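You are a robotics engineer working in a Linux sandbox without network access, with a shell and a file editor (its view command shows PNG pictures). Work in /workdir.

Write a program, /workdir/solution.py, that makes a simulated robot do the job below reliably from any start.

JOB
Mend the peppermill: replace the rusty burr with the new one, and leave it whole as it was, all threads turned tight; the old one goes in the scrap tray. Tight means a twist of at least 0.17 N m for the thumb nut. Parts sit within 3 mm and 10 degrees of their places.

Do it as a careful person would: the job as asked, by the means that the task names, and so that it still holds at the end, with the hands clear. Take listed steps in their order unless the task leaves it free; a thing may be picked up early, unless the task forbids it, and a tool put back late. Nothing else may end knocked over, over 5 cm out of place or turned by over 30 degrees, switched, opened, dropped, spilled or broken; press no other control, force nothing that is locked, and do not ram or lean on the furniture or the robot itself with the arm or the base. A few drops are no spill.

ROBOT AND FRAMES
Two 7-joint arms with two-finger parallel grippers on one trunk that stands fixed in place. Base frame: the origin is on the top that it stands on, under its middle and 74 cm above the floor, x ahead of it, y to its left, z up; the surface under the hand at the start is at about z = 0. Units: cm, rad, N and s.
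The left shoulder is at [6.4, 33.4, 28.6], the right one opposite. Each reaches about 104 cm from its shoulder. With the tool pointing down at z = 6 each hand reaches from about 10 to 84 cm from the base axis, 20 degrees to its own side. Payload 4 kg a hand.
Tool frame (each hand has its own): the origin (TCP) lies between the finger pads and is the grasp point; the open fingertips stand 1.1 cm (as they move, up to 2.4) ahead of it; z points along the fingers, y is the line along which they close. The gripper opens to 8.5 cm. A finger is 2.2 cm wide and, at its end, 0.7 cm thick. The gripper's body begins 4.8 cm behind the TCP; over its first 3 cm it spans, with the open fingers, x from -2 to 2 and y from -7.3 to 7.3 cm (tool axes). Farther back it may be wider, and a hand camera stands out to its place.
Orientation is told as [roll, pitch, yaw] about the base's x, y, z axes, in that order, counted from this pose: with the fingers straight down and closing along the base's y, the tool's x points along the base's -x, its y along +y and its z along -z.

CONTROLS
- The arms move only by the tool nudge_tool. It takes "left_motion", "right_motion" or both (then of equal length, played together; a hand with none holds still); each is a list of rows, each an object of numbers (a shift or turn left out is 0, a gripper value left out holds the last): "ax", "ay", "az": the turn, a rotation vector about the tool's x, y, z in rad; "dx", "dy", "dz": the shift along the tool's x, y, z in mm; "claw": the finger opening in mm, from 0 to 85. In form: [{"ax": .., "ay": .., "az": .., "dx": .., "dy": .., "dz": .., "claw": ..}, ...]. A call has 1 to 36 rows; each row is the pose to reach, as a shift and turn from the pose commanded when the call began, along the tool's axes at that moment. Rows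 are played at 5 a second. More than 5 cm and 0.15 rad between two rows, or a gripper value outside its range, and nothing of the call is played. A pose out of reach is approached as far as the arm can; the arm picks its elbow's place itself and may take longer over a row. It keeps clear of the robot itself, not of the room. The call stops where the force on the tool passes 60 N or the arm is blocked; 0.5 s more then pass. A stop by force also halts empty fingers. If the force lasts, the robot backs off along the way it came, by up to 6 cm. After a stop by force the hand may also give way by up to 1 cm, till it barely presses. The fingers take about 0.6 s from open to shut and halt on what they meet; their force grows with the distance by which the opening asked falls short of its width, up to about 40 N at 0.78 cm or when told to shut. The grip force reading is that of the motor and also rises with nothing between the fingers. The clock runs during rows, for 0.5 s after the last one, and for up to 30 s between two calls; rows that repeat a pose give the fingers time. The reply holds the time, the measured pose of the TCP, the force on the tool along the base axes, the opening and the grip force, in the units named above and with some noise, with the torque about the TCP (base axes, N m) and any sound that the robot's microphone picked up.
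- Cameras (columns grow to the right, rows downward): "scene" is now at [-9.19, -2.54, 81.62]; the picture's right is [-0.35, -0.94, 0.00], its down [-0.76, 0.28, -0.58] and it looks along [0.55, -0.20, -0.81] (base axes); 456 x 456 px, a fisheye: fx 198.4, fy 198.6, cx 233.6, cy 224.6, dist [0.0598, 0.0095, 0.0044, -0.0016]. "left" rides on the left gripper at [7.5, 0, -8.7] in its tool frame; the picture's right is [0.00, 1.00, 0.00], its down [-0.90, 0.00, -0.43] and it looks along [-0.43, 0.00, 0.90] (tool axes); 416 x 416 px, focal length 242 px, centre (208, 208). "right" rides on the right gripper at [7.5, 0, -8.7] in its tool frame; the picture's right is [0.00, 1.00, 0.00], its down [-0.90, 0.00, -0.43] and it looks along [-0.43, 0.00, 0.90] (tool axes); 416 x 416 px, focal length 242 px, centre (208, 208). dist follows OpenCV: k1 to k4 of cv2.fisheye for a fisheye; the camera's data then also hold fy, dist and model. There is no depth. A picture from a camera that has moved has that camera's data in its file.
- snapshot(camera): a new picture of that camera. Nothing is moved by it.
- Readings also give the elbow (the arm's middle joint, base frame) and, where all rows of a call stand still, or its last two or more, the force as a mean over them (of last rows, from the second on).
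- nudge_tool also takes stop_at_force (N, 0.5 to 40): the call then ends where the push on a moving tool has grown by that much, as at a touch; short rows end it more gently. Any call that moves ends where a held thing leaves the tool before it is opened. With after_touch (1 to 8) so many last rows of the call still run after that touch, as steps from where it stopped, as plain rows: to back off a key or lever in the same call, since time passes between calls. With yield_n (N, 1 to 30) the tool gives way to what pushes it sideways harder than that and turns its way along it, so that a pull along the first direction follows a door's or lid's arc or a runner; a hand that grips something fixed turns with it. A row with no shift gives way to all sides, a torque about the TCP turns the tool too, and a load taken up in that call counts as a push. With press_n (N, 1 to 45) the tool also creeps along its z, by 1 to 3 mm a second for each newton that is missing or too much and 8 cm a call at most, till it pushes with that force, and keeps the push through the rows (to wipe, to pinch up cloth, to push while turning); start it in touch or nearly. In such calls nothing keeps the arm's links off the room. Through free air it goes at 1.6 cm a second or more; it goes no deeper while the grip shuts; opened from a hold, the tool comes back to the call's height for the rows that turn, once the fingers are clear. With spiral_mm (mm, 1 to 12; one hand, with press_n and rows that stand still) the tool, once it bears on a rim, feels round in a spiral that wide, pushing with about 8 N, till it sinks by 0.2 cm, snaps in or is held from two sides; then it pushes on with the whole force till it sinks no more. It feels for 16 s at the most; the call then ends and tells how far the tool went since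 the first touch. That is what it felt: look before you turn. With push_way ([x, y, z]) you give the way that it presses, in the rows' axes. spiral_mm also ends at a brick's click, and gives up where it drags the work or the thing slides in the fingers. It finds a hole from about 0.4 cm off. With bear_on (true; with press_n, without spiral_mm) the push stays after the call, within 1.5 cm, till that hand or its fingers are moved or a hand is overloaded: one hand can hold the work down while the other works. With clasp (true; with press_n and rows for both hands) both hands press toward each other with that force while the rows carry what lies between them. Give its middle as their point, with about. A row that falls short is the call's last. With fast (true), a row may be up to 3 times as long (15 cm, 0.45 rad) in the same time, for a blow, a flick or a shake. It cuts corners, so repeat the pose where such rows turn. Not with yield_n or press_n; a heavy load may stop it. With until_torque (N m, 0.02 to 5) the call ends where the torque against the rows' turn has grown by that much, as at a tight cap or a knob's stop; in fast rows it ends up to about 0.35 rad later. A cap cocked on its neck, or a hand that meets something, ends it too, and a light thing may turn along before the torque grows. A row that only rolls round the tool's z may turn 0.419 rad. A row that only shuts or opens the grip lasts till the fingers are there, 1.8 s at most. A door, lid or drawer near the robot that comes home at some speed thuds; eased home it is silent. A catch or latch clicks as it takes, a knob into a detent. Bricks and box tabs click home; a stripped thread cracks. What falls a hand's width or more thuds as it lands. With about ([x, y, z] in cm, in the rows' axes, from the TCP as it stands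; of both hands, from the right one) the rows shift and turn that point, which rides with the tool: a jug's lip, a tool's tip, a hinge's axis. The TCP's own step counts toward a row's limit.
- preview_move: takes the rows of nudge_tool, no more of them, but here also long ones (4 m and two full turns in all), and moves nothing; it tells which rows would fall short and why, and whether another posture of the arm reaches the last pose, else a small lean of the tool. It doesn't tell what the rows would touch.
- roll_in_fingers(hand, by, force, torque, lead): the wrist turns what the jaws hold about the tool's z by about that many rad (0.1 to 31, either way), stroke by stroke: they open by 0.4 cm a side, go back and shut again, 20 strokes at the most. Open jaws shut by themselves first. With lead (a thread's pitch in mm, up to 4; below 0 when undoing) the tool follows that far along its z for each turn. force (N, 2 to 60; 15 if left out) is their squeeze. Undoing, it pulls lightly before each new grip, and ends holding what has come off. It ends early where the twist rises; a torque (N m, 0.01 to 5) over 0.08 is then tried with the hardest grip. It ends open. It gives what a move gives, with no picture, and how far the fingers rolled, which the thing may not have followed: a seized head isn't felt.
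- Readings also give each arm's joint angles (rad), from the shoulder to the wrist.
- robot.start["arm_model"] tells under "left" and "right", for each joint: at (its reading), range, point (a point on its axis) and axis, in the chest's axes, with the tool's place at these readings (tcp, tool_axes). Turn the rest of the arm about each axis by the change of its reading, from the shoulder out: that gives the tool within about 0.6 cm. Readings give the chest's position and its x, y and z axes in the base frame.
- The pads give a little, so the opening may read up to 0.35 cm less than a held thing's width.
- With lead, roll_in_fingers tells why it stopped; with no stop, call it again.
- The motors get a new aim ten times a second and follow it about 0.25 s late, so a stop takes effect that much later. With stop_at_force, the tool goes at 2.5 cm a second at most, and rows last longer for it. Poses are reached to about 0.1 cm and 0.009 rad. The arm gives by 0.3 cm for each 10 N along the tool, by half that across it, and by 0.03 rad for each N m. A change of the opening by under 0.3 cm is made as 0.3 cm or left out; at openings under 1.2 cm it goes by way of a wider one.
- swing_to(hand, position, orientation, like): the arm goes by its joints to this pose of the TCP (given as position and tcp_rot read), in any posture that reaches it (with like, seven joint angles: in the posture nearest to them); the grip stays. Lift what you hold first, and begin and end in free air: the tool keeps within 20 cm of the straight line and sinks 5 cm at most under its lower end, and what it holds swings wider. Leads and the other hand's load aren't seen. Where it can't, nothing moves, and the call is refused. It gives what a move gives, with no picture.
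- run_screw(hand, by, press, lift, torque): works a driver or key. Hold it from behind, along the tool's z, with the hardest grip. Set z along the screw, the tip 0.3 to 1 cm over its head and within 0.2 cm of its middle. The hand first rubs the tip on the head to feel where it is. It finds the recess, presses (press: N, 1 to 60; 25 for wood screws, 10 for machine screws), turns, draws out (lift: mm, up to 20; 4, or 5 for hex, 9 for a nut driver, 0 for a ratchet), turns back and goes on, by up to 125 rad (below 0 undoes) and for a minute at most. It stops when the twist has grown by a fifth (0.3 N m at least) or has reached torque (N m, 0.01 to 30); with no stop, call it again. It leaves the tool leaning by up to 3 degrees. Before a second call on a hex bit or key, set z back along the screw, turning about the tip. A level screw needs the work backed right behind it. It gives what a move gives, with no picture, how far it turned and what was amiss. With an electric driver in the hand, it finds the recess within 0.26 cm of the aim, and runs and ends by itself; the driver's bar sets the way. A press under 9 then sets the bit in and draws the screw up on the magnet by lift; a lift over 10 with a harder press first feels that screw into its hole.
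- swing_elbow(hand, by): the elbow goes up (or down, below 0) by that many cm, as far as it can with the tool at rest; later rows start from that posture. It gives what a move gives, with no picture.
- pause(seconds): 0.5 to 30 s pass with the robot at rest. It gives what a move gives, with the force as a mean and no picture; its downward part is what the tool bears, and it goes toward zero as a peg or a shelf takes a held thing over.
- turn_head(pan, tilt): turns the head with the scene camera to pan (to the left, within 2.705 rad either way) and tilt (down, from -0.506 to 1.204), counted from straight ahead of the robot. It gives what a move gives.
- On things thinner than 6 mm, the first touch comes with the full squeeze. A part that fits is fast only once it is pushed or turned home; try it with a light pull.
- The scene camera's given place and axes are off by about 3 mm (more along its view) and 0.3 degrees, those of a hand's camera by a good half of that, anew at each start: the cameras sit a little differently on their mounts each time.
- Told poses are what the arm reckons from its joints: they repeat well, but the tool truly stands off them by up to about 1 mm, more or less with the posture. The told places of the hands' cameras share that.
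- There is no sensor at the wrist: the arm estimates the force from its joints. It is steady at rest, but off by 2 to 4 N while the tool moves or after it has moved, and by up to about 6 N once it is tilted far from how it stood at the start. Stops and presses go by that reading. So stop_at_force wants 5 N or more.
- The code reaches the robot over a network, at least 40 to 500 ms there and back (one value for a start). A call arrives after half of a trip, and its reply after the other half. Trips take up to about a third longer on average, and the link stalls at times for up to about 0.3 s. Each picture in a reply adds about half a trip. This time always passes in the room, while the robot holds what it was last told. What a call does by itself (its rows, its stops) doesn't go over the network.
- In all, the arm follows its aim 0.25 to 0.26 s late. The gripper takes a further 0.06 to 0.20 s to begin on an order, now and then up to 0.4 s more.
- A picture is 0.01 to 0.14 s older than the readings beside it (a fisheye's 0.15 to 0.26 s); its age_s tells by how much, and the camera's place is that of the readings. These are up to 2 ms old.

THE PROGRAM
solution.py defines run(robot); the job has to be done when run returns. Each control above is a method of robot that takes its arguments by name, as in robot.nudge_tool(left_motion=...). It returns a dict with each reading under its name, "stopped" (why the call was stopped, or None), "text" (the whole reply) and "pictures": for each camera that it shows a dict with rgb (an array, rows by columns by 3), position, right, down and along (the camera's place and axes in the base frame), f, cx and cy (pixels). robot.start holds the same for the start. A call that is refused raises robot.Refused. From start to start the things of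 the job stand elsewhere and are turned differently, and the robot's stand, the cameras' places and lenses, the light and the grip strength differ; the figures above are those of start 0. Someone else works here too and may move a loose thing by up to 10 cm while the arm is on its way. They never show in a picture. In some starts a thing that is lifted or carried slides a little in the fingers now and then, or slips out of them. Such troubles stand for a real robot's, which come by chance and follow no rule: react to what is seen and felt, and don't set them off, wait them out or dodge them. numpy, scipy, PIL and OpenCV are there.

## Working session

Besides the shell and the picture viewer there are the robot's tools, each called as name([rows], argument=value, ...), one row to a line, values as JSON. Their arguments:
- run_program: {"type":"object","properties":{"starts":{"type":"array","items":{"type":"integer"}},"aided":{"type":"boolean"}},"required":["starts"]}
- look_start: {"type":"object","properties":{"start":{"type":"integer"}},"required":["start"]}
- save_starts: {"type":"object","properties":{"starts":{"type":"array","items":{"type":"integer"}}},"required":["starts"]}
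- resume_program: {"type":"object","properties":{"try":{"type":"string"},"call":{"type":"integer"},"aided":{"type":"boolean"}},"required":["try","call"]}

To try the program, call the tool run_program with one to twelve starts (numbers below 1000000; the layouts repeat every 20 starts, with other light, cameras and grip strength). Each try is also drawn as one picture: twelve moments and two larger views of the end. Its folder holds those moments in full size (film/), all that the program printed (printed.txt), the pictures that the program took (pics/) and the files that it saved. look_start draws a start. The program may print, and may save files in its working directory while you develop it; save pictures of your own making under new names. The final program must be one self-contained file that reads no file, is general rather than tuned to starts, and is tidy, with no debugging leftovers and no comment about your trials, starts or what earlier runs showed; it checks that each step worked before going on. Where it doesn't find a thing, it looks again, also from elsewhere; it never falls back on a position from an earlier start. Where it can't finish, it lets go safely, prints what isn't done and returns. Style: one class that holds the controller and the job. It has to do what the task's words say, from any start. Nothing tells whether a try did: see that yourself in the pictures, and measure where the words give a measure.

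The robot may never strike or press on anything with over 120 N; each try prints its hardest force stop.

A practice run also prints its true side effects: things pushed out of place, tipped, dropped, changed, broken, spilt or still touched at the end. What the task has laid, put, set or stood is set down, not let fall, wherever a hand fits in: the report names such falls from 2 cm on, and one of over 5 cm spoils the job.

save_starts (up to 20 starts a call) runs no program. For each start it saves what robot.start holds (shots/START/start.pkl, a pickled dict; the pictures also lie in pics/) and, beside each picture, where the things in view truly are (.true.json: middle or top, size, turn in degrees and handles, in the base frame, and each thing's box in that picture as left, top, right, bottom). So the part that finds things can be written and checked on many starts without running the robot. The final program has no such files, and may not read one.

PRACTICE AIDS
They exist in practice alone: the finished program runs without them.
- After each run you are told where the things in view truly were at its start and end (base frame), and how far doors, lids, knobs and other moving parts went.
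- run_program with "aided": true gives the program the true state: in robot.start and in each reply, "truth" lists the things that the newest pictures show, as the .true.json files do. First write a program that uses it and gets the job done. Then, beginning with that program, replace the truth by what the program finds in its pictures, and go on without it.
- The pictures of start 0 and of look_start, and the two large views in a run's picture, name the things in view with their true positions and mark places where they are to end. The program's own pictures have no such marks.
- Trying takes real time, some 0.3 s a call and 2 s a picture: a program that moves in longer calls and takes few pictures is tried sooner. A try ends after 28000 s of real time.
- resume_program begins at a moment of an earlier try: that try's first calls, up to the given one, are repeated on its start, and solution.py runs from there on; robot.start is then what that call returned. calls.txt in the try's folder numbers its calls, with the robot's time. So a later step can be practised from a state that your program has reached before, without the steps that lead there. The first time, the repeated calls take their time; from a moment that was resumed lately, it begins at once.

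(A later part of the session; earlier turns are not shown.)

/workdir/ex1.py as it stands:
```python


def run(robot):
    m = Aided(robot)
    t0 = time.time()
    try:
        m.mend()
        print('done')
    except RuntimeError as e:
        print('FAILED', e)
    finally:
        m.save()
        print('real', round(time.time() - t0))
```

```bash
cd /workdir && wc -l core.py dev.py ex1.py && sed -n 1,420p core.py
```

```text
 1146 core.py
  169 dev.py
   13 ex1.py
 1328 total
"""Mend the peppermill: take it apart, swap its burr and build it up again."""
import itertools
import math
from collections import namedtuple

import cv2
import numpy as np
from scipy import ndimage
from scipy.spatial.transform import Rotation

# Lengths are in cm. A tool pose is (x, y, z, yaw, tilt); a thing's pose is (x, y, z, yaw) of its underside.
SIDE = {'left': 1, 'right': -1}
SHOULDER = np.array([6.0, 33.0, 28.6])
TOOL_LENGTH = 31.0
UPPER_ARM, FOREARM = 42.1, 31.4
WRIST_RANGE = (26.0, 72.8)
WIDE = 8.5

# seat: the underside's height on the mill; slack: how much higher it may seem in a picture; grip: the TCP's height over
# the underside; back: how far the TCP stands short of the part's axis; claw: the opening to come down with; width: the
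# opening that holds it.
BURR = dict(seat=8.7, slack=0.35, grip=2.65, back=0.55, tilt=0.55, claw=4.1, width=3.25, radius=1.7, height=2.7)
PARTS = {
    'nut': dict(seat=19.7, slack=0.3, grip=2.8, back=0, tilt=0, claw=4.2, width=2.45, radius=1.3, height=2.2),
    'crank': dict(seat=18.5, slack=0.7, grip=2.5, back=0, tilt=0, claw=3.6, width=1.9, radius=1.4, height=3.7),
    'cover': dict(seat=15.4, slack=0.45, grip=2.45, back=0, tilt=0, claw=7.4, width=5.55, radius=2.8, height=3.0),
    'barrel': dict(seat=8.0, slack=0.35, grip=8.4, back=0, tilt=0, claw=7.4, width=5.3, radius=2.7, height=8.0),
    'old burr': BURR,
    'new burr': BURR,
}
SHAFT_TOP = 20.6
TRAY_FLOOR = 0.4
KNOB_REACH = 7.5
PITCH = 0.1
THREAD = 6 * math.tau
STROKE = 4.8

# An upright solid: a rectangle with these half sides, turned by yaw and grown by radius. The robot's stand is some.
Solid = namedtuple('Solid', 'x y radius bottom top half yaw', defaults=((0, 0), 0))
STAND = ([Solid(0, 0, 4.8, 0, 9), Solid(-2, 0, 3, 8, 12.5, (7, 0)), Solid(6, 33, 5.5, 0, 35), Solid(6, -33, 5.5, 0, 35)]
         + [Solid(-2 - 0.21 * (z - 6), 0, 2.7, z, z + 8) for z in range(10, 66, 8)])


def lathe(*profile, x=0.0):
    """Points on a turned shape, from pairs (radius, height)."""
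    angles = np.arange(24) * math.tau / 24
    return np.array([(x + r * math.cos(a), r * math.sin(a), z) for r, z in profile for a in angles])


def block(back, front, half, *heights):
    return np.array(list(itertools.product((back, front), (-half, half), heights)), float)


# What things look like: convex lumps, each with the stuff whose colour it shows, if that is telling.
BURR_BODY = lathe((1.68, 0), (1.68, 0.9), (0.9, 2.7))
COLUMN = (lathe((2.98, 3.15), (2.69, 8)), 'brass')
FLANGE = (lathe((4.19, 2.5), (4.19, 2.6)), 'brass')
LOOKS = {
    'nut': [(lathe((1.22, 1.35), (1.03, 1.7), (0.55, 2.05), (0.1, 2.2)), 'brass'), (lathe((1.15, 0), (1.2, 1.35)), None)],
    'crank': [(lathe((0.53, 1.0), (0.85, 2.15), (0.87, 3.1), (0.47, 3.7), x=KNOB_REACH), 'rust'),
              (block(-0.29, 0.29, 0.29, 1.24), None), (block(-0.91, 0.91, 0.91, 0, 1.23), 'brass'),
              (block(0.95, 7.9, 0.57, 0.7, 0.75), 'brass')],
    'cover': [(lathe((0.45, 3.01)), None),
              (lathe((2.1, 0), (2.81, 1.0), (2.76, 1.46), (2.57, 1.9), (1.7, 2.6), (0.6, 3.0)), 'brass')],
    'barrel': [(lathe((2.25, 8.01)), None), (lathe((2.75, 0), (2.7, 7.95), (2.6, 8)), 'brass')],
    'old burr': [(lathe((0.46, 2.72)), None), (lathe((0.9, 2.71)), None), (BURR_BODY, 'rust')],
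    'new burr': [(lathe((0.46, 2.72)), None), (lathe((0.9, 2.71)), 'steel'), (BURR_BODY, None)],
    'mill': [COLUMN, FLANGE, (block(-5.93, 5.93, 5.93, 0.4, 1.97), 'plinth')],
    'tray': [(np.vstack([block(-5, 5, 4.4, 0, 2.2), block(-4.4, 4.4, 5, 0, 2.2)]), 'red')],
}

# Where the hands look from: (x, y to their own side, the wrist's twist).
SURVEY = ((50, 30, 0.6), (32, 24, math.pi))
SECOND_SURVEY = ((62, 16, 2.0), (62, 16, 4.3), (36, 44, 4.3), (36, 44, 2.0))
TABLE_MIDDLE = (45.0, 0.0)
VIEW_HEIGHT = 31.5

# The map of the table top, and the height given to whatever unknown thing stands on it.
CELL = 0.4
CORNER = np.array([-26.0, -72.0])
CELLS = (330, 360)
OBSTACLE_HEIGHT = 27.5


class MillMender:
    def __init__(self, robot):
        self.robot = robot
        self.state = robot.start
        self.aim, self.yaw, self.claw = {}, {}, {}
        for hand in SIDE:
            self.claw[hand] = self.state[hand + '_gripper_width']
            self.resync(hand)
        self.things = {}
        self.held = None
        self.lens_shift = {}
        self.ground = np.dstack([CORNER + CELL * np.stack(np.indices(CELLS), -1), np.zeros(CELLS)])
        self.tally = {key: np.zeros(CELLS, np.float32) for key in ('pale', 'wood', 'grain', 'grain squared')}
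        self.maps = None
        self.charted = []
        self.hand = None
        self.engaged = THREAD
        self.tight = True
        self.blocked = []

    # ---------------------------------------------------------------- poses

    @staticmethod
    def axes(poses):
        """The tool's axes, as columns, for one pose or many."""
        poses = np.asarray(poses, float)
        c, s, ct, st = np.cos(poses[..., 3]), np.sin(poses[..., 3]), np.cos(poses[..., 4]), np.sin(poses[..., 4])
        return np.stack([np.stack([-ct * c, -s, st * c], -1), np.stack([-ct * s, c, st * s], -1),
                         np.stack([-st, 0 * c, -ct], -1)], -2)

    def wrist(self, hand, poses):
        """From the shoulder to the wrist."""
        poses = np.asarray(poses, float)
        return poses[..., :3] - TOOL_LENGTH * self.axes(poses)[..., 2] - SHOULDER * [1, SIDE[hand], 1]

    def bearing(self, hand, poses):
        arm = self.wrist(hand, poses)
        return np.arctan2(arm[..., 1], arm[..., 0])

    def unwind(self, hand, pose):
        """The same pose, its yaw counted so that the last joint stays within its travel."""
        pose = np.array(pose, float)
        bearing = self.bearing(hand, pose)
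        pose[3] = bearing + (pose[3] - bearing) % math.tau
        return pose

    def measured(self, hand):
        turn = Rotation.from_euler('xyz', self.state[hand + '_tcp_rot']).as_matrix()
        return np.array(self.state[hand + '_position'], float), turn * [-1, 1, -1]

    def resync(self, hand):
        """Takes the measured pose as the commanded one; the last joint tells how far the wrist is wound."""
        self.aim[hand], self.yaw[hand] = self.measured(hand), 0.0
        wound = SIDE[hand] * self.state[hand + '_joint angles'][6]
        self.yaw[hand] = self.bearing(hand, self.pose(hand)) + math.pi - wound
        self.yaw[hand] = self.pose(hand)[3]

    def pose(self, hand):
        place, frame = self.aim[hand]
        yaw = self.yaw[hand] + math.remainder(math.atan2(-frame[0, 1], frame[1, 1]) - self.yaw[hand], math.tau)
        return np.array([*place, yaw, math.atan2(-frame[2, 0], -frame[2, 2])])

    @staticmethod
    def raised(pose, by):
        return np.asarray(pose, float) + [0, 0, by, 0, 0]

    # ---------------------------------------------------------------- moving

    def call(self, control, **arguments):
        self.state = getattr(self.robot, control)(**arguments)
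        return self.state

    def rows(self, hand, poses, claw=None):
        place, frame = self.aim[hand]
        shifts = 10 * (poses[:, :3] - place) @ frame
        turns = Rotation.from_matrix(frame.T @ self.axes(poses)).as_rotvec()
        rows = [dict(zip(('dx', 'dy', 'dz', 'ax', 'ay', 'az'), map(float, (*shift, *turn))))
                for shift, turn in zip(shifts, turns)]
        return rows if claw is None else [dict(row, claw=10 * claw) for row in rows]

    def move(self, hand, goal, step=4.0, claw=None, **options):
        """Goes straight to a pose; tells whether it got there without a stop."""
        start, goal = self.pose(hand), np.asarray(goal, float)
        length = np.linalg.norm(goal[:3] - start[:3])
        turn = math.hypot(*(goal[3:] - start[3:]))
        count = max(1, math.ceil(max(length / step, turn / 0.13)))
        poses = np.linspace(start, goal, count + 1)[1:]
        if claw is not None:
            self.claw[hand] = claw
        for chunk in np.array_split(poses, math.ceil(count / (22 if turn > 2.8 else 36))):
            reply = self.call('nudge_tool', **{hand + '_motion': self.rows(hand, chunk, claw)}, **options)
            place, frame = self.measured(hand)
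            end = chunk[-1]
            on_line = "on the row's line" in (reply['stopped'] or '')
            if on_line:
                share = (place - start[:3]) @ (goal[:3] - start[:3]) / max(length, 1e-6) ** 2
                end = start + share * (goal - start)
            self.aim[hand], self.yaw[hand] = (end[:3], self.axes(end)), end[3]
            astray = (np.linalg.norm(place - end[:3]) > 0.5
                      or Rotation.from_matrix(frame.T @ self.axes(end)).magnitude() > 0.05)
            if astray or reply['stopped'] and not on_line:
                self.resync(hand)
            if astray or reply['stopped']:
                return False
        return True

    def set_claw(self, hand, opening):
        self.claw[hand] = opening
        self.call('nudge_tool', **{hand + '_motion': [{'claw': 10 * opening}]})
        return self.state[hand + '_gripper_width']

    def in_reach(self, hand, way):
        """Asks the robot whether the arm can follow these poses from where it is."""
        way = np.array([self.pose(hand), *way])
        legs = [np.linspace(a, b, 2 + int(abs(b[3] - a[3]) / 1.5))[1:]
                for a, b in zip(way, way[1:]) if not np.allclose(a, b)]
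        if not legs:
            return True
        try:
            reply = self.robot.preview_move(**{hand + '_motion': self.rows(hand, np.vstack(legs))})
        except self.robot.Refused:
            return False
        self.why = reply['text']
        return 'fall short' not in reply['text']

    # ---------------------------------------------------------------- planning

    def solids(self, name):
        x, y, z, yaw = self.things[name]
        if name == 'mill':
            return [Solid(x, y, 0.2, 0, 1.8, (6, 6), yaw), Solid(x, y, 3.0, 0, 8.7), Solid(x, y, 0.5, 0, SHAFT_TOP)]
        if name == 'tray':
            return [Solid(x, y, 0.6, 0, 2.2, (4.5, 4.5), yaw)]
        if name == 'crank':
            dx, dy = KNOB_REACH * math.cos(yaw), KNOB_REACH * math.sin(yaw)
            return [Solid(x + dx / 2, y + dy / 2, 1.2, z, z + 1.2, (KNOB_REACH / 2, 0), yaw),
                    Solid(x + dx, y + dy, 1.2, z, z + 3.7)]
        return [Solid(x, y, PARTS[name]['radius'], z, z + PARTS[name]['height'])]

    @staticmethod
    def beside(solid, points):
        """How far points lie outside a solid, seen from above."""
        dx, dy, c, s = points[..., 0] - solid.x, points[..., 1] - solid.y, math.cos(solid.yaw), math.sin(solid.yaw)
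        return np.hypot(np.maximum(np.abs(c * dx + s * dy) - solid.half[0], 0),
                        np.maximum(np.abs(c * dy - s * dx) - solid.half[1], 0)) - solid.radius

    def table_maps(self):
        """For each cell, the distance to the nearest unknown thing, and to the edge of the bare table top.

        The top is where the wood's grain falls on itself from all sides; the floor beyond it shifts.
        """
        if self.maps is None:
            pale, wood, grain = (self.tally[key] for key in ('pale', 'wood', 'grain'))
            agreement = (cv2.GaussianBlur(grain ** 2 - self.tally['grain squared'], (0, 0), 4)
                         / np.maximum(cv2.GaussianBlur(wood * (wood - 1), (0, 0), 4), 0.3))
            bare = (agreement > 0.15 + 0.5 / np.maximum(wood, 1)) & (wood >= 2)
            solid = ~bare & (pale >= 2) & (pale > wood)
            for known in STAND + [known for name in self.things for known in self.solids(name)]:
                solid &= self.beside(known, self.ground) > 1.5
            disc = cv2.getStructuringElement(cv2.MORPH_ELLIPSE, (13, 13))
            solid = cv2.morphologyEx(solid.astype(np.uint8), cv2.MORPH_CLOSE, disc)
            solid = cv2.morphologyEx(solid, cv2.MORPH_OPEN, disc, iterations=1)
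            bare = cv2.morphologyEx(bare.astype(np.uint8), cv2.MORPH_OPEN, disc)
            bare = cv2.morphologyEx(bare, cv2.MORPH_CLOSE, disc) & (1 - solid)
            self.maps = [CELL * np.minimum(cv2.distanceTransform(mask, cv2.DIST_L2, 5), 99) for mask in (1 - solid, bare)]
        return self.maps

    def on_map(self, index, points):
        cells = np.moveaxis((np.asarray(points)[..., :2] - CORNER) / CELL, -1, 0)
        return ndimage.map_coordinates(self.table_maps()[index], cells, order=1, mode='nearest')

    def hand_spheres(self, claw, load):
        """The hand and what it holds, as spheres (x, y, z, radius) in the tool's frame."""
        spheres = [(0, 0, z, 4.2) for z in (-9, -12.5, -16, -20, -24, -28, -32)] + [(8.2, 0, -9.7, 2.8)]
        for side in (1, -1):
            spheres += [(0, side * (claw / 2 + 0.2), 1.0, 1.2), (0, side * (claw / 2 + 1.0), -1.5, 1.6),
                        (0, side * (claw / 2 + 1.3), -4.3, 1.9), (0, side * 4.8, -7, 2.3),
                        (5.6, side * 2.2, -15, 3.2)]
        if load:
            part = PARTS[load['name']]
            spheres += [(0, 0, depth, part['radius']) for depth in
                        np.arange(part['grip'] - 0.6 * part['radius'], -1, -2.0)]
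            if load['name'] == 'crank':
                spheres += [(-r * math.cos(load['turn']), 0, 1.3, 1.3) for r in (2.5, 5, KNOB_REACH)]
        return np.array(spheres)

    def clearance(self, poses, claw, load=None, ignore=()):
        """How far the hand stays from everything, for each pose."""
        poses = np.asarray(poses, float)
        spheres = self.hand_spheres(claw, load)
        points = poses[..., None, :3] + np.einsum('...ij,sj->...si', self.axes(poses), spheres[:, :3])
        gap = np.hypot(self.on_map(0, points), np.maximum(points[..., 2] - OBSTACLE_HEIGHT, 0))
        skip = {*ignore, load and load['name']}
        solids = STAND + [solid for name in self.things if name not in skip for solid in self.solids(name)]
        for solid in solids:
            over = np.maximum(points[..., 2] - solid.top, solid.bottom - points[..., 2])
            gap = np.minimum(gap, np.hypot(np.maximum(self.beside(solid, points), 0), np.maximum(over, 0)))
        return (gap - spheres[:, 3]).min(-1)

    def overreach(self, hand, poses):
        span = np.linalg.norm(self.wrist(hand, poses), axis=-1)
        return np.maximum(0, np.maximum(WRIST_RANGE[0] - span, span - WRIST_RANGE[1]))

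    def strain(self, hand, poses):
        """0 for an easy pose, more near the ends of the wrist's travel or beyond the arm's range."""
        poses = np.asarray(poses, float)
        arm, bearing = self.wrist(hand, poses), self.bearing(hand, poses)
        span = np.linalg.norm(arm, axis=-1)
        slope = np.arcsin(arm[..., 2] / span) - np.arccos(
            np.clip((FOREARM ** 2 + span ** 2 - UPPER_ARM ** 2) / (2 * FOREARM * span), -1, 1))
        forearm = np.stack([np.cos(slope) * np.cos(bearing), np.cos(slope) * np.sin(bearing), np.sin(slope)], -1)
        bend = np.arccos(np.clip((forearm * self.axes(poses)[..., 2]).sum(-1), -1, 1))
        twist = np.abs(poses[..., 3] - bearing - math.pi)
        return 8 * np.maximum(twist - 2.3, 0) + 30 * np.maximum(bend - 1.8, 0) + 20 * self.overreach(hand, poses)

    def ways(self, hand, start, goals, claw, load=None):
        """Clear ways (up, across, down) from a pose to any of the goals (pose, cost), the cheapest first."""
        levels = (8, 14, 20, 27, 33, 39)
        ways, costs, owners = [], [], []
        for index, (goal, cost) in enumerate(goals):
            across = goal[:2] - start[:2]
            aside = np.array([-across[1], across[0]]) / max(np.linalg.norm(across), 1e-6)
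            for rise, fall, swerve in itertools.product(
                    [start[2]] + [z for z in levels if z > start[2] + 2],
                    [goal[2]] + [z for z in levels if z > goal[2] + 2], (0, 12, -12, 24, -24)):
                up, over = self.raised(start, rise - start[2]), self.raised(goal, fall - goal[2])
                for share, height in ((0.5, (rise + fall) / 2), (0.5, max(rise, fall)), (0, rise), (1, fall)):
                    middle = up + share * (over - up)
                    middle[:3] = [*((up + over)[:2] / 2 + swerve * aside), height]
                    ways.append([start, up, middle, over, goal])
                    costs.append(cost)
                    owners.append(index)
        if not ways:
            return
        ways = np.array(ways)
        legs = np.diff(ways, axis=1)
        effort = np.maximum(np.linalg.norm(legs[..., :3], axis=-1) / 20, np.abs(legs[..., 3]) / 0.9)
        costs = np.array(costs) + (effort + 0.4 * (effort > 0)).sum(1) + self.strain(hand, ways[:, 1:4]).sum(1) / 3
        beyond = self.overreach(hand, ways).max(1) > self.overreach(hand, start)
        order = [i for i in np.argsort(costs) if not beyond[i]]
        for margin in (3.0, 1.2):
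            for first in range(0, len(order), 60):
                batch = order[first:first + 60]
                track = ways[batch, :-1, None] + legs[batch, :, None] * np.linspace(0, 1, 12)[:, None]
                track = track.reshape(len(batch), -1, 5)
                gaps = self.clearance(track, claw, load)
                need = np.minimum(margin, np.minimum(gaps[:, 0], gaps[:, -1]) - 0.15)
                for i in itertools.compress(batch, gaps.min(1) > need):
                    yield owners[i], ways[i, 1:]

    def find_way(self, hand, goals, claw, load=None, lead=()):
        """A way that is clear and in reach. Goals are (poses to run through, cost); lead is a way that comes first."""
        start = lead[-1] if len(lead) else self.pose(hand)
        goals = sorted(goals, key=lambda goal: goal[1] + abs(goal[0][0][3] - start[3]) / 0.9)
        refusals = 0
        for first in range(0, min(len(goals), 16), 4):
            group = goals[first:first + 4]
            tries = [0] * len(group)
            for index, way in self.ways(hand, start, [(poses[0], cost) for poses, cost in group], claw, load):
                if tries[index] == 3:
                    continue
                poses = group[index][0]
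                if self.in_reach(hand, [*lead, *way, *poses[1:]]):
                    return list(way), poses
                self.log('   refused', np.round(way[-1], 1), self.why[:170])
                tries[index] += 1
                refusals += 1
                if min(tries) == 3:
                    break
        return None

    def follow(self, hand, way):
        """Runs through a way's poses; tells whether it got to the end."""
        way = [self.pose(hand), *way]
        corners = [b for a, b, c in zip(way, way[1:], way[2:]) if not np.allclose(b, (a + c) / 2, atol=0.01)]
        for pose in [*corners, way[-1]]:
            if not np.allclose(pose, self.pose(hand), atol=0.01) and not self.move(hand, pose):
                return False
        return True

    def lift_elbow(self, hand):
        """Keeps the elbow well up, where the arm is out of everything's way."""
        arm = self.wrist(hand, self.pose(hand))
        span = np.linalg.norm(arm)
        spread = math.acos(np.clip((UPPER_ARM ** 2 + span ** 2 - FOREARM ** 2) / (2 * UPPER_ARM * span), -1, 1))
        sag = SHOULDER[2] + UPPER_ARM * math.sin(math.asin(arm[2] / span) + spread) - self.state[hand + '_elbow'][2]
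        if sag > 7:
            self.call('swing_elbow', hand=hand, by=float(sag - 1))

    def go_to(self, hand, poses):
        """Brings the hand to the handiest of these poses; tells whether it got to one."""
        load = self.held if hand == self.hand else None
        claw = self.state[hand + '_gripper_width']
        poses = [self.unwind(hand, pose) for pose in poses]
        found = self.find_way(hand, [goal for pose in poses for goal in self.goal(hand, [pose], claw, load)], claw, load)
        return bool(found) and self.follow(hand, found[0])

    def park(self, hand):
        side = SIDE[hand]
        self.go_to(hand, [(30, side * 48, 40, yaw, 0) for yaw in np.arange(0, math.tau, math.pi / 4)])

    # ---------------------------------------------------------------- pictures

    @staticmethod
    def project(view, points):
        """Pixels (column, row) and depths of points; points behind the camera land far outside."""
        local = (np.asarray(points, float) - view['position']) @ view['frame']
        depth = local[..., 2]
        flat = local[..., :2] / np.maximum(depth, 1e-3)[..., None]
        if 'dist' in view:
            radius = np.maximum(np.linalg.norm(flat, axis=-1, keepdims=True), 1e-9)
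            angle = np.arctan(radius)
            flat = flat / radius * angle * (1 + sum(k * angle ** (2 * i + 2) for i, k in enumerate(view['dist'])))
        pixels = flat * [view['f'], view.get('fy', view['f'])] + [view['cx'] - 0.5, view['cy'] - 0.5]
        return np.where(depth[..., None] > 1, pixels, -1e3), depth

    @staticmethod
    def sample(image, pixels, outside=0.0):
        return cv2.remap(image, pixels.astype(np.float32), None, cv2.INTER_LINEAR, borderValue=(outside,) * 4)

    def fingers(self, hand):
        """The corners of a hand's two fingers; they reach further as they close."""
        (place, frame), width = self.measured(hand), self.state[hand + '_gripper_width']
        tip, pad = np.interp(width, (2.4, 5.5, WIDE), (2.4, 2.0, 1.15)), width / 2 - 0.1
        corners = np.array([(x, y, z) for x in (-1.2, 1.2) for y, z in ((pad, tip), (pad + 1.1, tip), (pad, -2), (pad + 4, -2))])
        return [place + corners * [1, side, 1] @ frame.T for side in (1, -1)]

    def digest(self, camera, picture):
        """Sorts a picture's colours, finds its edges and adds it to the map."""
        view = dict(picture, camera=camera, frame=np.array([picture[k] for k in ('right', 'down', 'along')]).T)
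        view['position'] = picture['position'] + view['frame'] @ self.lens_shift.get(camera, np.zeros(3))
        view['screens'] = [self.outline(view, finger) for finger in self.fingers(camera)] if camera in SIDE else []
        log = np.log(cv2.GaussianBlur(picture['rgb'].astype(np.float32), (0, 0), 0.7) + 4)
        red, yellow, light = log[..., 0] - log[..., 1], log[..., 1] - log[..., 2], log.mean(-1)
        warm, hue = red + yellow, red - 0.7 * yellow
        lit = light > math.log(42)
```

```bash
cd /workdir && sed -n 420,800p core.py
```

```text
        lit = light > math.log(42)
        woody = lit & (warm > 0.47) & (warm < 1.1) & (np.abs(hue) < 0.11)
        wood = [np.median(x[woody]) for x in (warm, hue, light)] if woody.sum() > 3000 else [0.7, 0.0, 4.7]
        warm, hue, light = (x - float(middle) for x, middle in zip((warm, hue, light), wood))

        def ramp(value, low, high):
            return np.clip((value - low) / (high - low), 0, 1)

        grey, rust = ramp(warm, -0.2, -0.35), ramp(hue, 0.1, 0.2) * ramp(hue, 0.58, 0.45)
        view.update(warm=warm, light=light, brass=ramp(0.35 * warm - hue, 0.1, 0.25), rust=rust,
                    steel=grey * ramp(light, -0.4, -0.1),
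                    red=ramp(hue, 0.35, 0.5),
                    plinth=np.maximum(grey, rust) * ramp(light, 0.6, 0.3),
                    ground=np.maximum(ramp(np.abs(warm), 0.3, 0.18) * ramp(np.abs(hue), 0.13, 0.07), ramp(hue, 0.35, 0.5)))
        tones = np.sqrt(cv2.GaussianBlur(picture['rgb'].astype(np.float32), (0, 0), 0.7) + 4) / 5
        tones = np.dstack([tones.mean(-1), 2 * (tones[..., 1] - tones[..., 2]), 3 * (tones[..., 0] - tones[..., 1])])
        slope = cv2.Scharr(tones, -1, 1, 0, scale=1 / 32) + 1j * cv2.Scharr(tones, -1, 0, 1, scale=1 / 32)
        size = np.linalg.norm(slope, axis=-1)
        edge = (slope ** 2).sum(-1) / ((size + 1e-4) * (size + 0.1))
        view['edge'] = np.dstack([edge.real, edge.imag]).astype(np.float32)
        if camera in SIDE and not self.held and view['position'][2] > 28 and all(
                np.linalg.norm(view['position'] - place) > 6 for place in self.charted):
            self.charted.append(view['position'])
            self.chart(view, lit)
        return view

    @staticmethod
    def placed(points, poses):
        """A thing's points in the room, for one pose of it or many."""
        poses = np.asarray(poses, float)[..., None, :]
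        c, s = np.cos(poses[..., 3]), np.sin(poses[..., 3])
        x, y, z = points.T
        return np.stack([c * x - s * y + poses[..., 0], s * x + c * y + poses[..., 1], z + poses[..., 2]], -1)

    def outline(self, view, points):
        """The convex outline of points in a picture: its corners' numbers and pixels, and its sides' outward normals."""
        pixels, depth = self.project(view, points)
        order = cv2.convexHull(pixels.astype(np.float32), returnPoints=False)[:, 0]
        if depth.min() < 2 or len(order) < 3:
            return None
        sides = np.roll(pixels[order], -1, 0) - pixels[order]
        return order, pixels[order], sides[:, ::-1] * [1, -1] / (np.linalg.norm(sides, axis=1)[:, None] + 1e-9)

    def in_sight(self, view, points, screens, margin=1.0):
        """Which points lie within a picture and outside these outlines."""
        pixels = self.project(view, points)[0]
        keep = ((pixels > 1) & (pixels < len(view['rgb']) - 2)).all(1)
        for _, corners, normals in screens:
            keep &= (pixels @ normals.T - (corners * normals).sum(1)).max(1) > margin
        return keep

    def screened(self, view, name):
        """A picture with the outlines of the other things that may hide a thing in it."""
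        mill = {'mill', *self.mounted()}
        others = set(self.things) - {'tray'} - (mill if name in mill else {name})
        outlines = (self.outline(view, self.placed(lump, self.things[other])) for other in others for lump, _ in LOOKS[other])
        return dict(view, screens=[*view['screens'], *filter(None, outlines)])

    def probes(self, view, lumps, pose):
        """Where a thing at a pose shows its edges and its colours.

        Gives points in the thing's frame: those of its edges with their directions, those that show each stuff,
        and those just outside it.
        """
        edges, directions, inside, around = [np.zeros((0, 3))], [[]], {}, [np.zeros((0, 3))]
        across = self.placed(view['frame'].T[:2], [0, 0, 0, -pose[3]])
        screens = list(view['screens'])
        for lump, stuff in sorted(lumps, key=lambda item: -item[0][:, 2].max()):
            outline = self.outline(view, self.placed(lump, pose))
            if not outline:
                continue
            order, corners, normals = outline
            run = np.append(0, np.cumsum(np.linalg.norm(np.roll(corners, -1, 0) - corners, axis=1)))
            marks = np.linspace(0, run[-1], int(np.clip(run[-1] / 3, 8, 60)), endpoint=False)
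            rim = np.stack([np.interp(marks, run, column) for column in lump[[*order, order[0]]].T], -1)
            outward = normals[np.searchsorted(run, marks, 'right') - 1]
            keep = self.in_sight(view, self.placed(rim, pose), screens)
            edges.append(rim[keep])
            directions.append(np.arctan2(outward[keep, 1], outward[keep, 0]))
            if stuff:
                points = np.vstack([rim - 0.22 * outward @ across, (rim + rim.mean(0))[::2] / 2])[::2]
                points = points[self.in_sight(view, self.placed(points, pose), screens, 0.3)]
                inside[stuff] = np.vstack([inside.get(stuff, points[:0]), points])
            around.append((rim + 0.5 * outward @ across)[::2])
            screens.append(outline)
        around = np.vstack(around)
        return np.vstack(edges), np.concatenate(directions), inside, around[self.in_sight(view, self.placed(around, pose), screens)]

    def read(self, view, key, points, poses):
        return self.sample(view[key], self.project(view, self.placed(points, poses))[0])

    def edge_fit(self, view, probes, poses):
        """How well a thing's edges fall on a picture's, from 0 to 1, for each pose."""
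        edges, directions = probes[:2]
        if len(edges) < 8:
            return np.zeros(len(poses))
        expected = np.stack([np.cos(2 * directions), np.sin(2 * directions)], -1)
        return (self.read(view, 'edge', edges, poses) * expected).sum(-1).mean(-1)

    def colour_fit(self, view, probes, poses):
        """How well a picture shows a thing's colours on it and not round it, from 0 to 1, for each pose."""
        inside, around = {stuff: points for stuff, points in probes[2].items() if len(points)}, probes[3]
        if not inside or len(around) < 4:
            return np.zeros(len(poses))
        shown = np.prod([self.read(view, stuff, points, poses).mean(-1) for stuff, points in inside.items()], 0)
        spilt = np.max([self.read(view, stuff, around, poses).mean(-1) for stuff in inside], 0)
        return shown ** (1 / len(inside)) * (1 - spilt) * (0.15 + 0.85 * self.read(view, 'ground', around, poses).mean(-1))

    def refine(self, views, lumps, pose, freedoms):
        """Shifts a pose by up to each of its freedoms till the thing's edges fit the pictures best; and how well."""
        pose, freedoms = np.array(pose, float), np.array(freedoms, float)
        count = {1: 12, 2: 8, 3: 6, 4: 3}[len(freedoms)]
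        while np.abs(freedoms[:, :3]).max() > 0.04 or np.abs(freedoms[:, 3]).max() > 0.006:
            poses = pose + np.array(list(itertools.product(np.linspace(-1, 1, 2 * count + 1), repeat=len(freedoms)))) @ freedoms
            scores = np.mean([self.edge_fit(view, self.probes(view, lumps, pose), poses) for view in views], 0)
            pose, freedoms, count = poses[scores.argmax()], freedoms * 1.5 / count, min(count, 4)
        return pose, scores.max()

    def hunt(self, views, lumps, centre, reach, turns=(0.0,), step=0.4):
        """Poses within reach of a centre at which the pictures show a thing's colours, the likeliest first."""
        tile = np.array([(x, y, 0, 0) for x, y in itertools.product(step * np.arange(-12, 13), repeat=2)])
        offsets = 25 * step * np.arange(-round(reach / step / 25), round(reach / step / 25) + 1)
        found = []
        for x, y, turn in itertools.product(centre[0] + offsets, centre[1] + offsets, turns):
            pose = np.array([x, y, centre[2], turn])
            poses, total, weight = pose + tile, np.zeros(len(tile)), np.full(len(tile), 0.6)
            for view in views:
                seen = self.in_sight(view, poses[:, :3] + [0, 0, 1.5], view['screens'])
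                if seen.any():
                    probes = self.probes(dict(view, screens=[]), lumps, poses[seen].mean(0))
                    total, weight = total + self.colour_fit(view, probes, poses) * seen, weight + seen
            scores = total / weight
            found += [(scores[i], poses[i]) for i in np.argsort(-scores)[:30] if scores[i] > 0.06]
        best = []
        for _, pose in sorted(found, key=lambda item: -item[0]):
            if all(np.linalg.norm((pose - other)[:2]) > 2.5 for other in best):
                best.append(pose)
        return best[:8]

    def chart(self, view, lit):
        """Lays a picture on the table's plane and adds it to the map."""
        pixels = self.project(view, self.ground)[0]
        warm, light = (self.sample(view[key], pixels, 9.0) for key in ('warm', 'light'))
        lit = self.sample(lit.astype(np.float32), pixels) > 0.9
        wood = cv2.erode(((np.abs(warm) < 0.27) & (np.abs(light) < 0.7)).astype(np.float32), np.ones((3, 3)))

        def smooth(image, sigma):
            return cv2.GaussianBlur(image * wood, (0, 0), sigma) / np.maximum(cv2.GaussianBlur(wood, (0, 0), sigma), 1e-3)

        grain = smooth(light, 0.7) - smooth(light, 2.5)
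        grain *= wood / np.sqrt(smooth(grain ** 2, 5) + 1e-5)
        for key, image in (('pale', lit & (warm < -0.27)), ('wood', wood), ('grain', grain), ('grain squared', grain ** 2)):
            self.tally[key] += image
        self.maps = None

    def look(self, hand):
        self.holding()
        return self.digest(hand, self.robot.snapshot(camera=hand)['pictures'][hand])

    def survey(self, spots):
        """Looks over the table with both hands, each from these spots on its own side."""
        views = []
        for hand in sorted(SIDE, key=lambda h: -SIDE[h] * self.pose(h)[1]):
            unwound = self.pose(hand)[3] - self.bearing(hand, self.pose(hand)) < math.pi
            for x, y, twist in spots:
                spot = np.array([x, SIDE[hand] * y, 38, 0, 0], float)
                spot[3] = self.bearing(hand, spot) + (twist if unwound else math.tau - twist)
                if self.go_to(hand, [spot]):
                    views.append(self.look(hand))
        return views

    # ---------------------------------------------------------------- finding things

    def on_mill(self, name):
        return self.things[name][2] > 5 and np.linalg.norm(self.things[name][:2] - self.things['mill'][:2]) < 2

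    def in_tray(self, place):
        return 'tray' in self.things and self.beside(self.solids('tray')[0], np.asarray(place)) < -1

    def mounted(self, but=None):
        return [name for name in PARTS if name in self.things and self.on_mill(name)
                and name not in (but, self.held and self.held['name'])]

    def mill_lumps(self, names):
        """The mill's lumps with these parts on it."""
        lumps = list(LOOKS['mill'])
        for name in names:
            turn = self.things[name][3] - self.things['mill'][3]
            lumps += [(self.placed(lump, [0, 0, self.things[name][2], turn]), stuff) for lump, stuff in LOOKS[name]]
        return lumps

    def note(self, name, pose):
        """Notes where a thing is; the parts on the mill go with it."""
        for part in self.mounted() if name == 'mill' else ():
            self.things[part] = self.things[part] + pose - self.things['mill']
        self.things[name] = np.array(pose, float)

    def fit(self, name, views, pose, rough=False):
        """Fits a standing thing to the pictures that show it; gives its pose, how sure that is, and in how many."""
        lumps = self.mill_lumps(self.mounted()) if name == 'mill' else LOOKS[name]
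        large = name not in PARTS
        pose = np.array([*pose[:2], TRAY_FLOOR if not large and self.in_tray(pose) else 0, pose[3]])
        views = [view for view in views if len(self.probes(view, lumps, pose)[0]) > 20]
        if not views:
            return pose, 0.0, 0
        if large and rough:
            pose = self.refine(views, lumps, pose, [[3, 0, 0, 0], [0, 3, 0, 0], [0, 0, 0, 0.8]])[0]
        turn = [[0, 0, 0, 0.06 if large else 0.25]] * (large or name == 'crank')
        pose, edges = self.refine(views, lumps, pose, [[0.8, 0, 0, 0], [0, 0.8, 0, 0]] + turn)
        colours = np.mean([self.colour_fit(view, self.probes(view, lumps, pose), pose[None]) for view in views])
        self.log('  fit', name, np.round(pose, 2), len(views), round(edges, 2), round(colours, 2))
        likely = edges > (0.25 if large else 0.35) and colours > 0.13 and not self.taken(name, pose)
        return pose, likely * edges * math.sqrt(colours), len(views)

    def track(self, name, view):
        """Finds a standing thing again close to where it was; tells whether it is there."""
        pose, sure, _ = self.fit(name, [self.screened(view, name)], self.things[name])
        if sure:
            self.note(name, pose)
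        return bool(sure)

    def locate(self, name, views, reach):
        """Finds a standing thing within reach of where it was, in two pictures at least; tells whether it did."""
        lumps = self.mill_lumps(self.mounted()) if name == 'mill' else LOOKS[name]
        views, last = [self.screened(view, name) for view in views], self.things[name] * [1, 1, 0, 1]
        turns = np.arange(0, math.tau, 0.3) if name == 'crank' else [last[3]]
        fits = [self.fit(name, views, pose, rough=True)
                for pose in self.hunt(views, lumps, last, reach, turns, 0.4 if name in PARTS else 0.8)]
        pose, sure, _ = max((fit for fit in fits if fit[2] >= 2), key=lambda fit: fit[1], default=(None, 0, 0))
        found = sure > (0.24 if name in PARTS else 0.14)
        if found:
            self.note(name, pose)
        return found

    def taken(self, name, pose):
        """Whether another thing is known to stand at this place."""
        return name in PARTS and any(self.beside(solid, pose) < 0.5 for other in self.things if other not in (name, 'tray')
                                     for solid in self.solids(other) if solid.bottom < 1)

    def locate_mounted(self, name, view):
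        """Finds how a part sits on the mill; tells whether it is there at all."""
        mill, below = self.things['mill'], self.mounted(but=name)
        turn = self.things[name][3] if name == 'crank' else mill[3]
        freedoms = [[0, 0, 0.9, 0]] + [[0, 0, 0, 0.3]] * (name == 'crank')
        pose, score = self.refine([view], LOOKS[name], [*mill[:2], PARTS[name]['seat'] + 0.4, turn], freedoms)
        if pose[2] < PARTS[name]['seat'] + PARTS[name]['slack']:
            pose[2] = PARTS[name]['seat']
        self.things[name] = pose

        def evidence(names):
            probes = self.probes(view, self.mill_lumps(names), mill)
            return (self.edge_fit(view, probes, mill[None])[0] - 0.25) * len(probes[0])

        self.log('  mounted?', name, np.round([pose[2], score, evidence(below + [name]), evidence(below)], 2))
        return score > 0.26 and evidence(below + [name]) > evidence(below)

    def spot(self, name):
        """Looks for a part from where the hand is; tells whether it is about where it should be."""
        view = self.look(self.hand)
        if self.on_mill(name):
            return self.track('mill', view) and self.locate_mounted(name, view)
        return self.track(name, view)

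    def circle(self, place):
        """Pictures of a place from above, from one side after the other."""
        over = np.array([*place[:2], VIEW_HEIGHT, 0, 0])
        yaws = self.bearing(self.hand, over) + np.arange(math.pi / 4, math.tau, math.pi / 2)
        for yaw in yaws if self.yaw[self.hand] < yaws.mean() else yaws[::-1]:
            if self.go_to(self.hand, [over + [0, 0, 0, yaw, 0]]):
                yield self.look(self.hand)

    def look_about(self, name):
        """Looks from more and more places till a standing thing is found, first from over where it was."""
        around = [self.things['mill'][:2] + offset for offset in ((0, 0), (0, 22), (0, -22), (22, 0), (-22, 0))]
        for place in [self.things[name][:2], *around]:
            views = []
            for view in self.circle(place):
                views.append(view)
                if len(views) > 1 and self.locate(name, views, 30):
                    return
        raise RuntimeError(f'the {name} is not to be found standing anywhere')

    def search(self, name):
        """Finds a part again that has moved or fallen: on the mill, if it was over that, or else on the table."""
        self.set_claw(self.hand, WIDE)
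        self.call('pause', seconds=1.0)
        if np.linalg.norm((self.things[name] - self.things['mill'])[:2]) < 4:
            self.things[name] = self.things['mill'] + [0, 0, PARTS[name]['seat'], 0]
            for view in itertools.islice(self.circle(self.things['mill']), 2):
                if not self.track('mill', view):
                    self.look_about('mill')
                elif self.locate_mounted(name, view):
                    return
        self.things[name][2] = 0
        self.look_about(name)

    def calibrate(self, views):
        """Finds the mill's place and the camera's true seat on the hand, from pictures all round the mill."""
        lumps = self.mill_lumps(self.mounted())
        rows, places, yaws = [np.c_[np.zeros((3, 2)), 0.3 * np.eye(3)]], [np.zeros(3)], []
        for view in views:
            pose = self.refine([view], lumps, self.things['mill'], [[0.8, 0, 0, 0], [0, 0.8, 0, 0], [0, 0, 0, 0.04]])[0]
            sight = pose[:3] + [0, 0, 16] - view['position']
            freedoms = [[0.1, 0, 0, 0], [0, 0.1, 0, 0], [0, 0, 0, 0.015], [*0.5 * sight / sight[2], 0]]
            pose, score = self.refine([view], lumps, pose, freedoms)
            if score > 0.33:
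                rows.append(np.c_[np.eye(3, 2), -view['frame']])
                places.append(pose[:3])
                yaws.append(pose[3])
        if len(yaws) < 2:
            raise RuntimeError('the mill cannot be seen well from two sides')
        solution = np.linalg.lstsq(np.vstack(rows), np.concatenate(places), rcond=None)[0]
        self.log('CAL', np.round(solution, 2), np.round(np.degrees(yaws), 1), np.round(np.abs(np.vstack(rows) @ solution - np.concatenate(places)).max(), 2))
        self.note('mill', np.array([*solution[:2], 0, np.mean(yaws)]))
        self.lens_shift[self.hand] = solution[2:]

    def find_things(self):
        """Finds the mill, the tray and the new burr, and gives the job to the hand on the mill's side."""
        views = [self.digest(hand, self.robot.start['pictures'][hand]) for hand in SIDE] + self.survey(SURVEY)
        self.things['mill'] = np.array([*TABLE_MIDDLE, 0, 0])
        for name in ('old burr', 'barrel', 'cover', 'nut'):
            self.things[name] = self.things['mill'] + [0, 0, PARTS[name]['seat'], 0]
        if not self.locate('mill', views, 60) and not self.locate('mill', self.survey(SECOND_SURVEY), 60):
            raise RuntimeError('the mill is not to be found')
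        self.hand, other = sorted(SIDE, key=lambda hand: SIDE[hand] * (10 - self.things['mill'][1]))
        self.park(other)
        close = list(self.circle(self.things['mill']))
        if not self.locate('mill', close, 10):
            raise RuntimeError('the mill is not to be found')
        # The mill's yaw is counted along its crank.
        mill, seat = self.things['mill'], PARTS['crank']['seat']
        quarters = [self.refine(close, LOOKS['crank'], mill + [0, 0, seat, turn], [[0, 0, 0, 0.25]])[1]
                    for turn in np.arange(4) * math.pi / 2]
        self.note('mill', mill + [0, 0, 0, np.argmax(quarters) * math.pi / 2])
        self.things['crank'] = self.things['mill'] + [0, 0, seat, 0]
        self.calibrate(close)
        for name in ('tray', 'new burr'):
            self.things[name] = self.things['mill'].copy()
            if not self.locate(name, views + close, 55):
                self.look_about(name)

    # ---------------------------------------------------------------- where to grip and where to put

    def tool_pose(self, hand, where, yaw, tilt, offset):
        """The pose that has a part, held at this offset in the tool's frame, at a place."""
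        pose = np.array([0, 0, 0, yaw, tilt], float)
        pose[:3] = where[:3] - self.axes(pose) @ offset
        return self.unwind(hand, pose)

    def grip_pose(self, hand, name, where, yaw):
        part = PARTS[name]
        offset = self.axes([0, 0, 0, 0, part['tilt']]).T @ [part['back'], 0, -part['grip']]
        return self.tool_pose(hand, where, yaw, part['tilt'], offset)

    def goal(self, hand, poses, claw, load, ignore=(), cost=0.0):
        """A goal of the planner, if the hand has room at each of its poses: as a list of one, else empty."""
        track = np.linspace(poses[0], poses[-1], 6)
        if self.overreach(hand, track).max() > 0:
            return []
        gap = self.clearance(track, claw, load, ignore).min()
        return [(poses, cost + self.strain(hand, track).max() + 2.5 * max(0, 3.5 - gap))] if gap > 0.8 else []

    def grip_goals(self, hand, name):
        part, where = PARTS[name], self.things[name]
        mounted = self.on_mill(name)
        ignore = [name] + [n for n in self.things if mounted and (n == 'mill' or n in PARTS and self.on_mill(n))]
        goals = []
        for turn in np.arange(0, math.tau, math.pi if name == 'crank' else math.pi / 8):
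            grip = self.grip_pose(hand, name, where, where[3] - turn)
            top = max(where[2] + part['height'], SHAFT_TOP if mounted else 0)
            hover = self.raised(grip, top + (5.5 if part['tilt'] else 6.5) - grip[2])
            cost = 0.0
            if name == 'nut' and mounted:
                cost = abs(grip[3] - self.bearing(hand, grip) - math.pi)
            goals += self.goal(hand, [hover, grip], part['claw'], None, ignore, cost)
        return goals

    def put_goals(self, hand, load, target):
        """The ways to put a held part on the mill, in the tray or on a free spot of the table."""
        name = load['name']
        part, goals = PARTS[name], []
```

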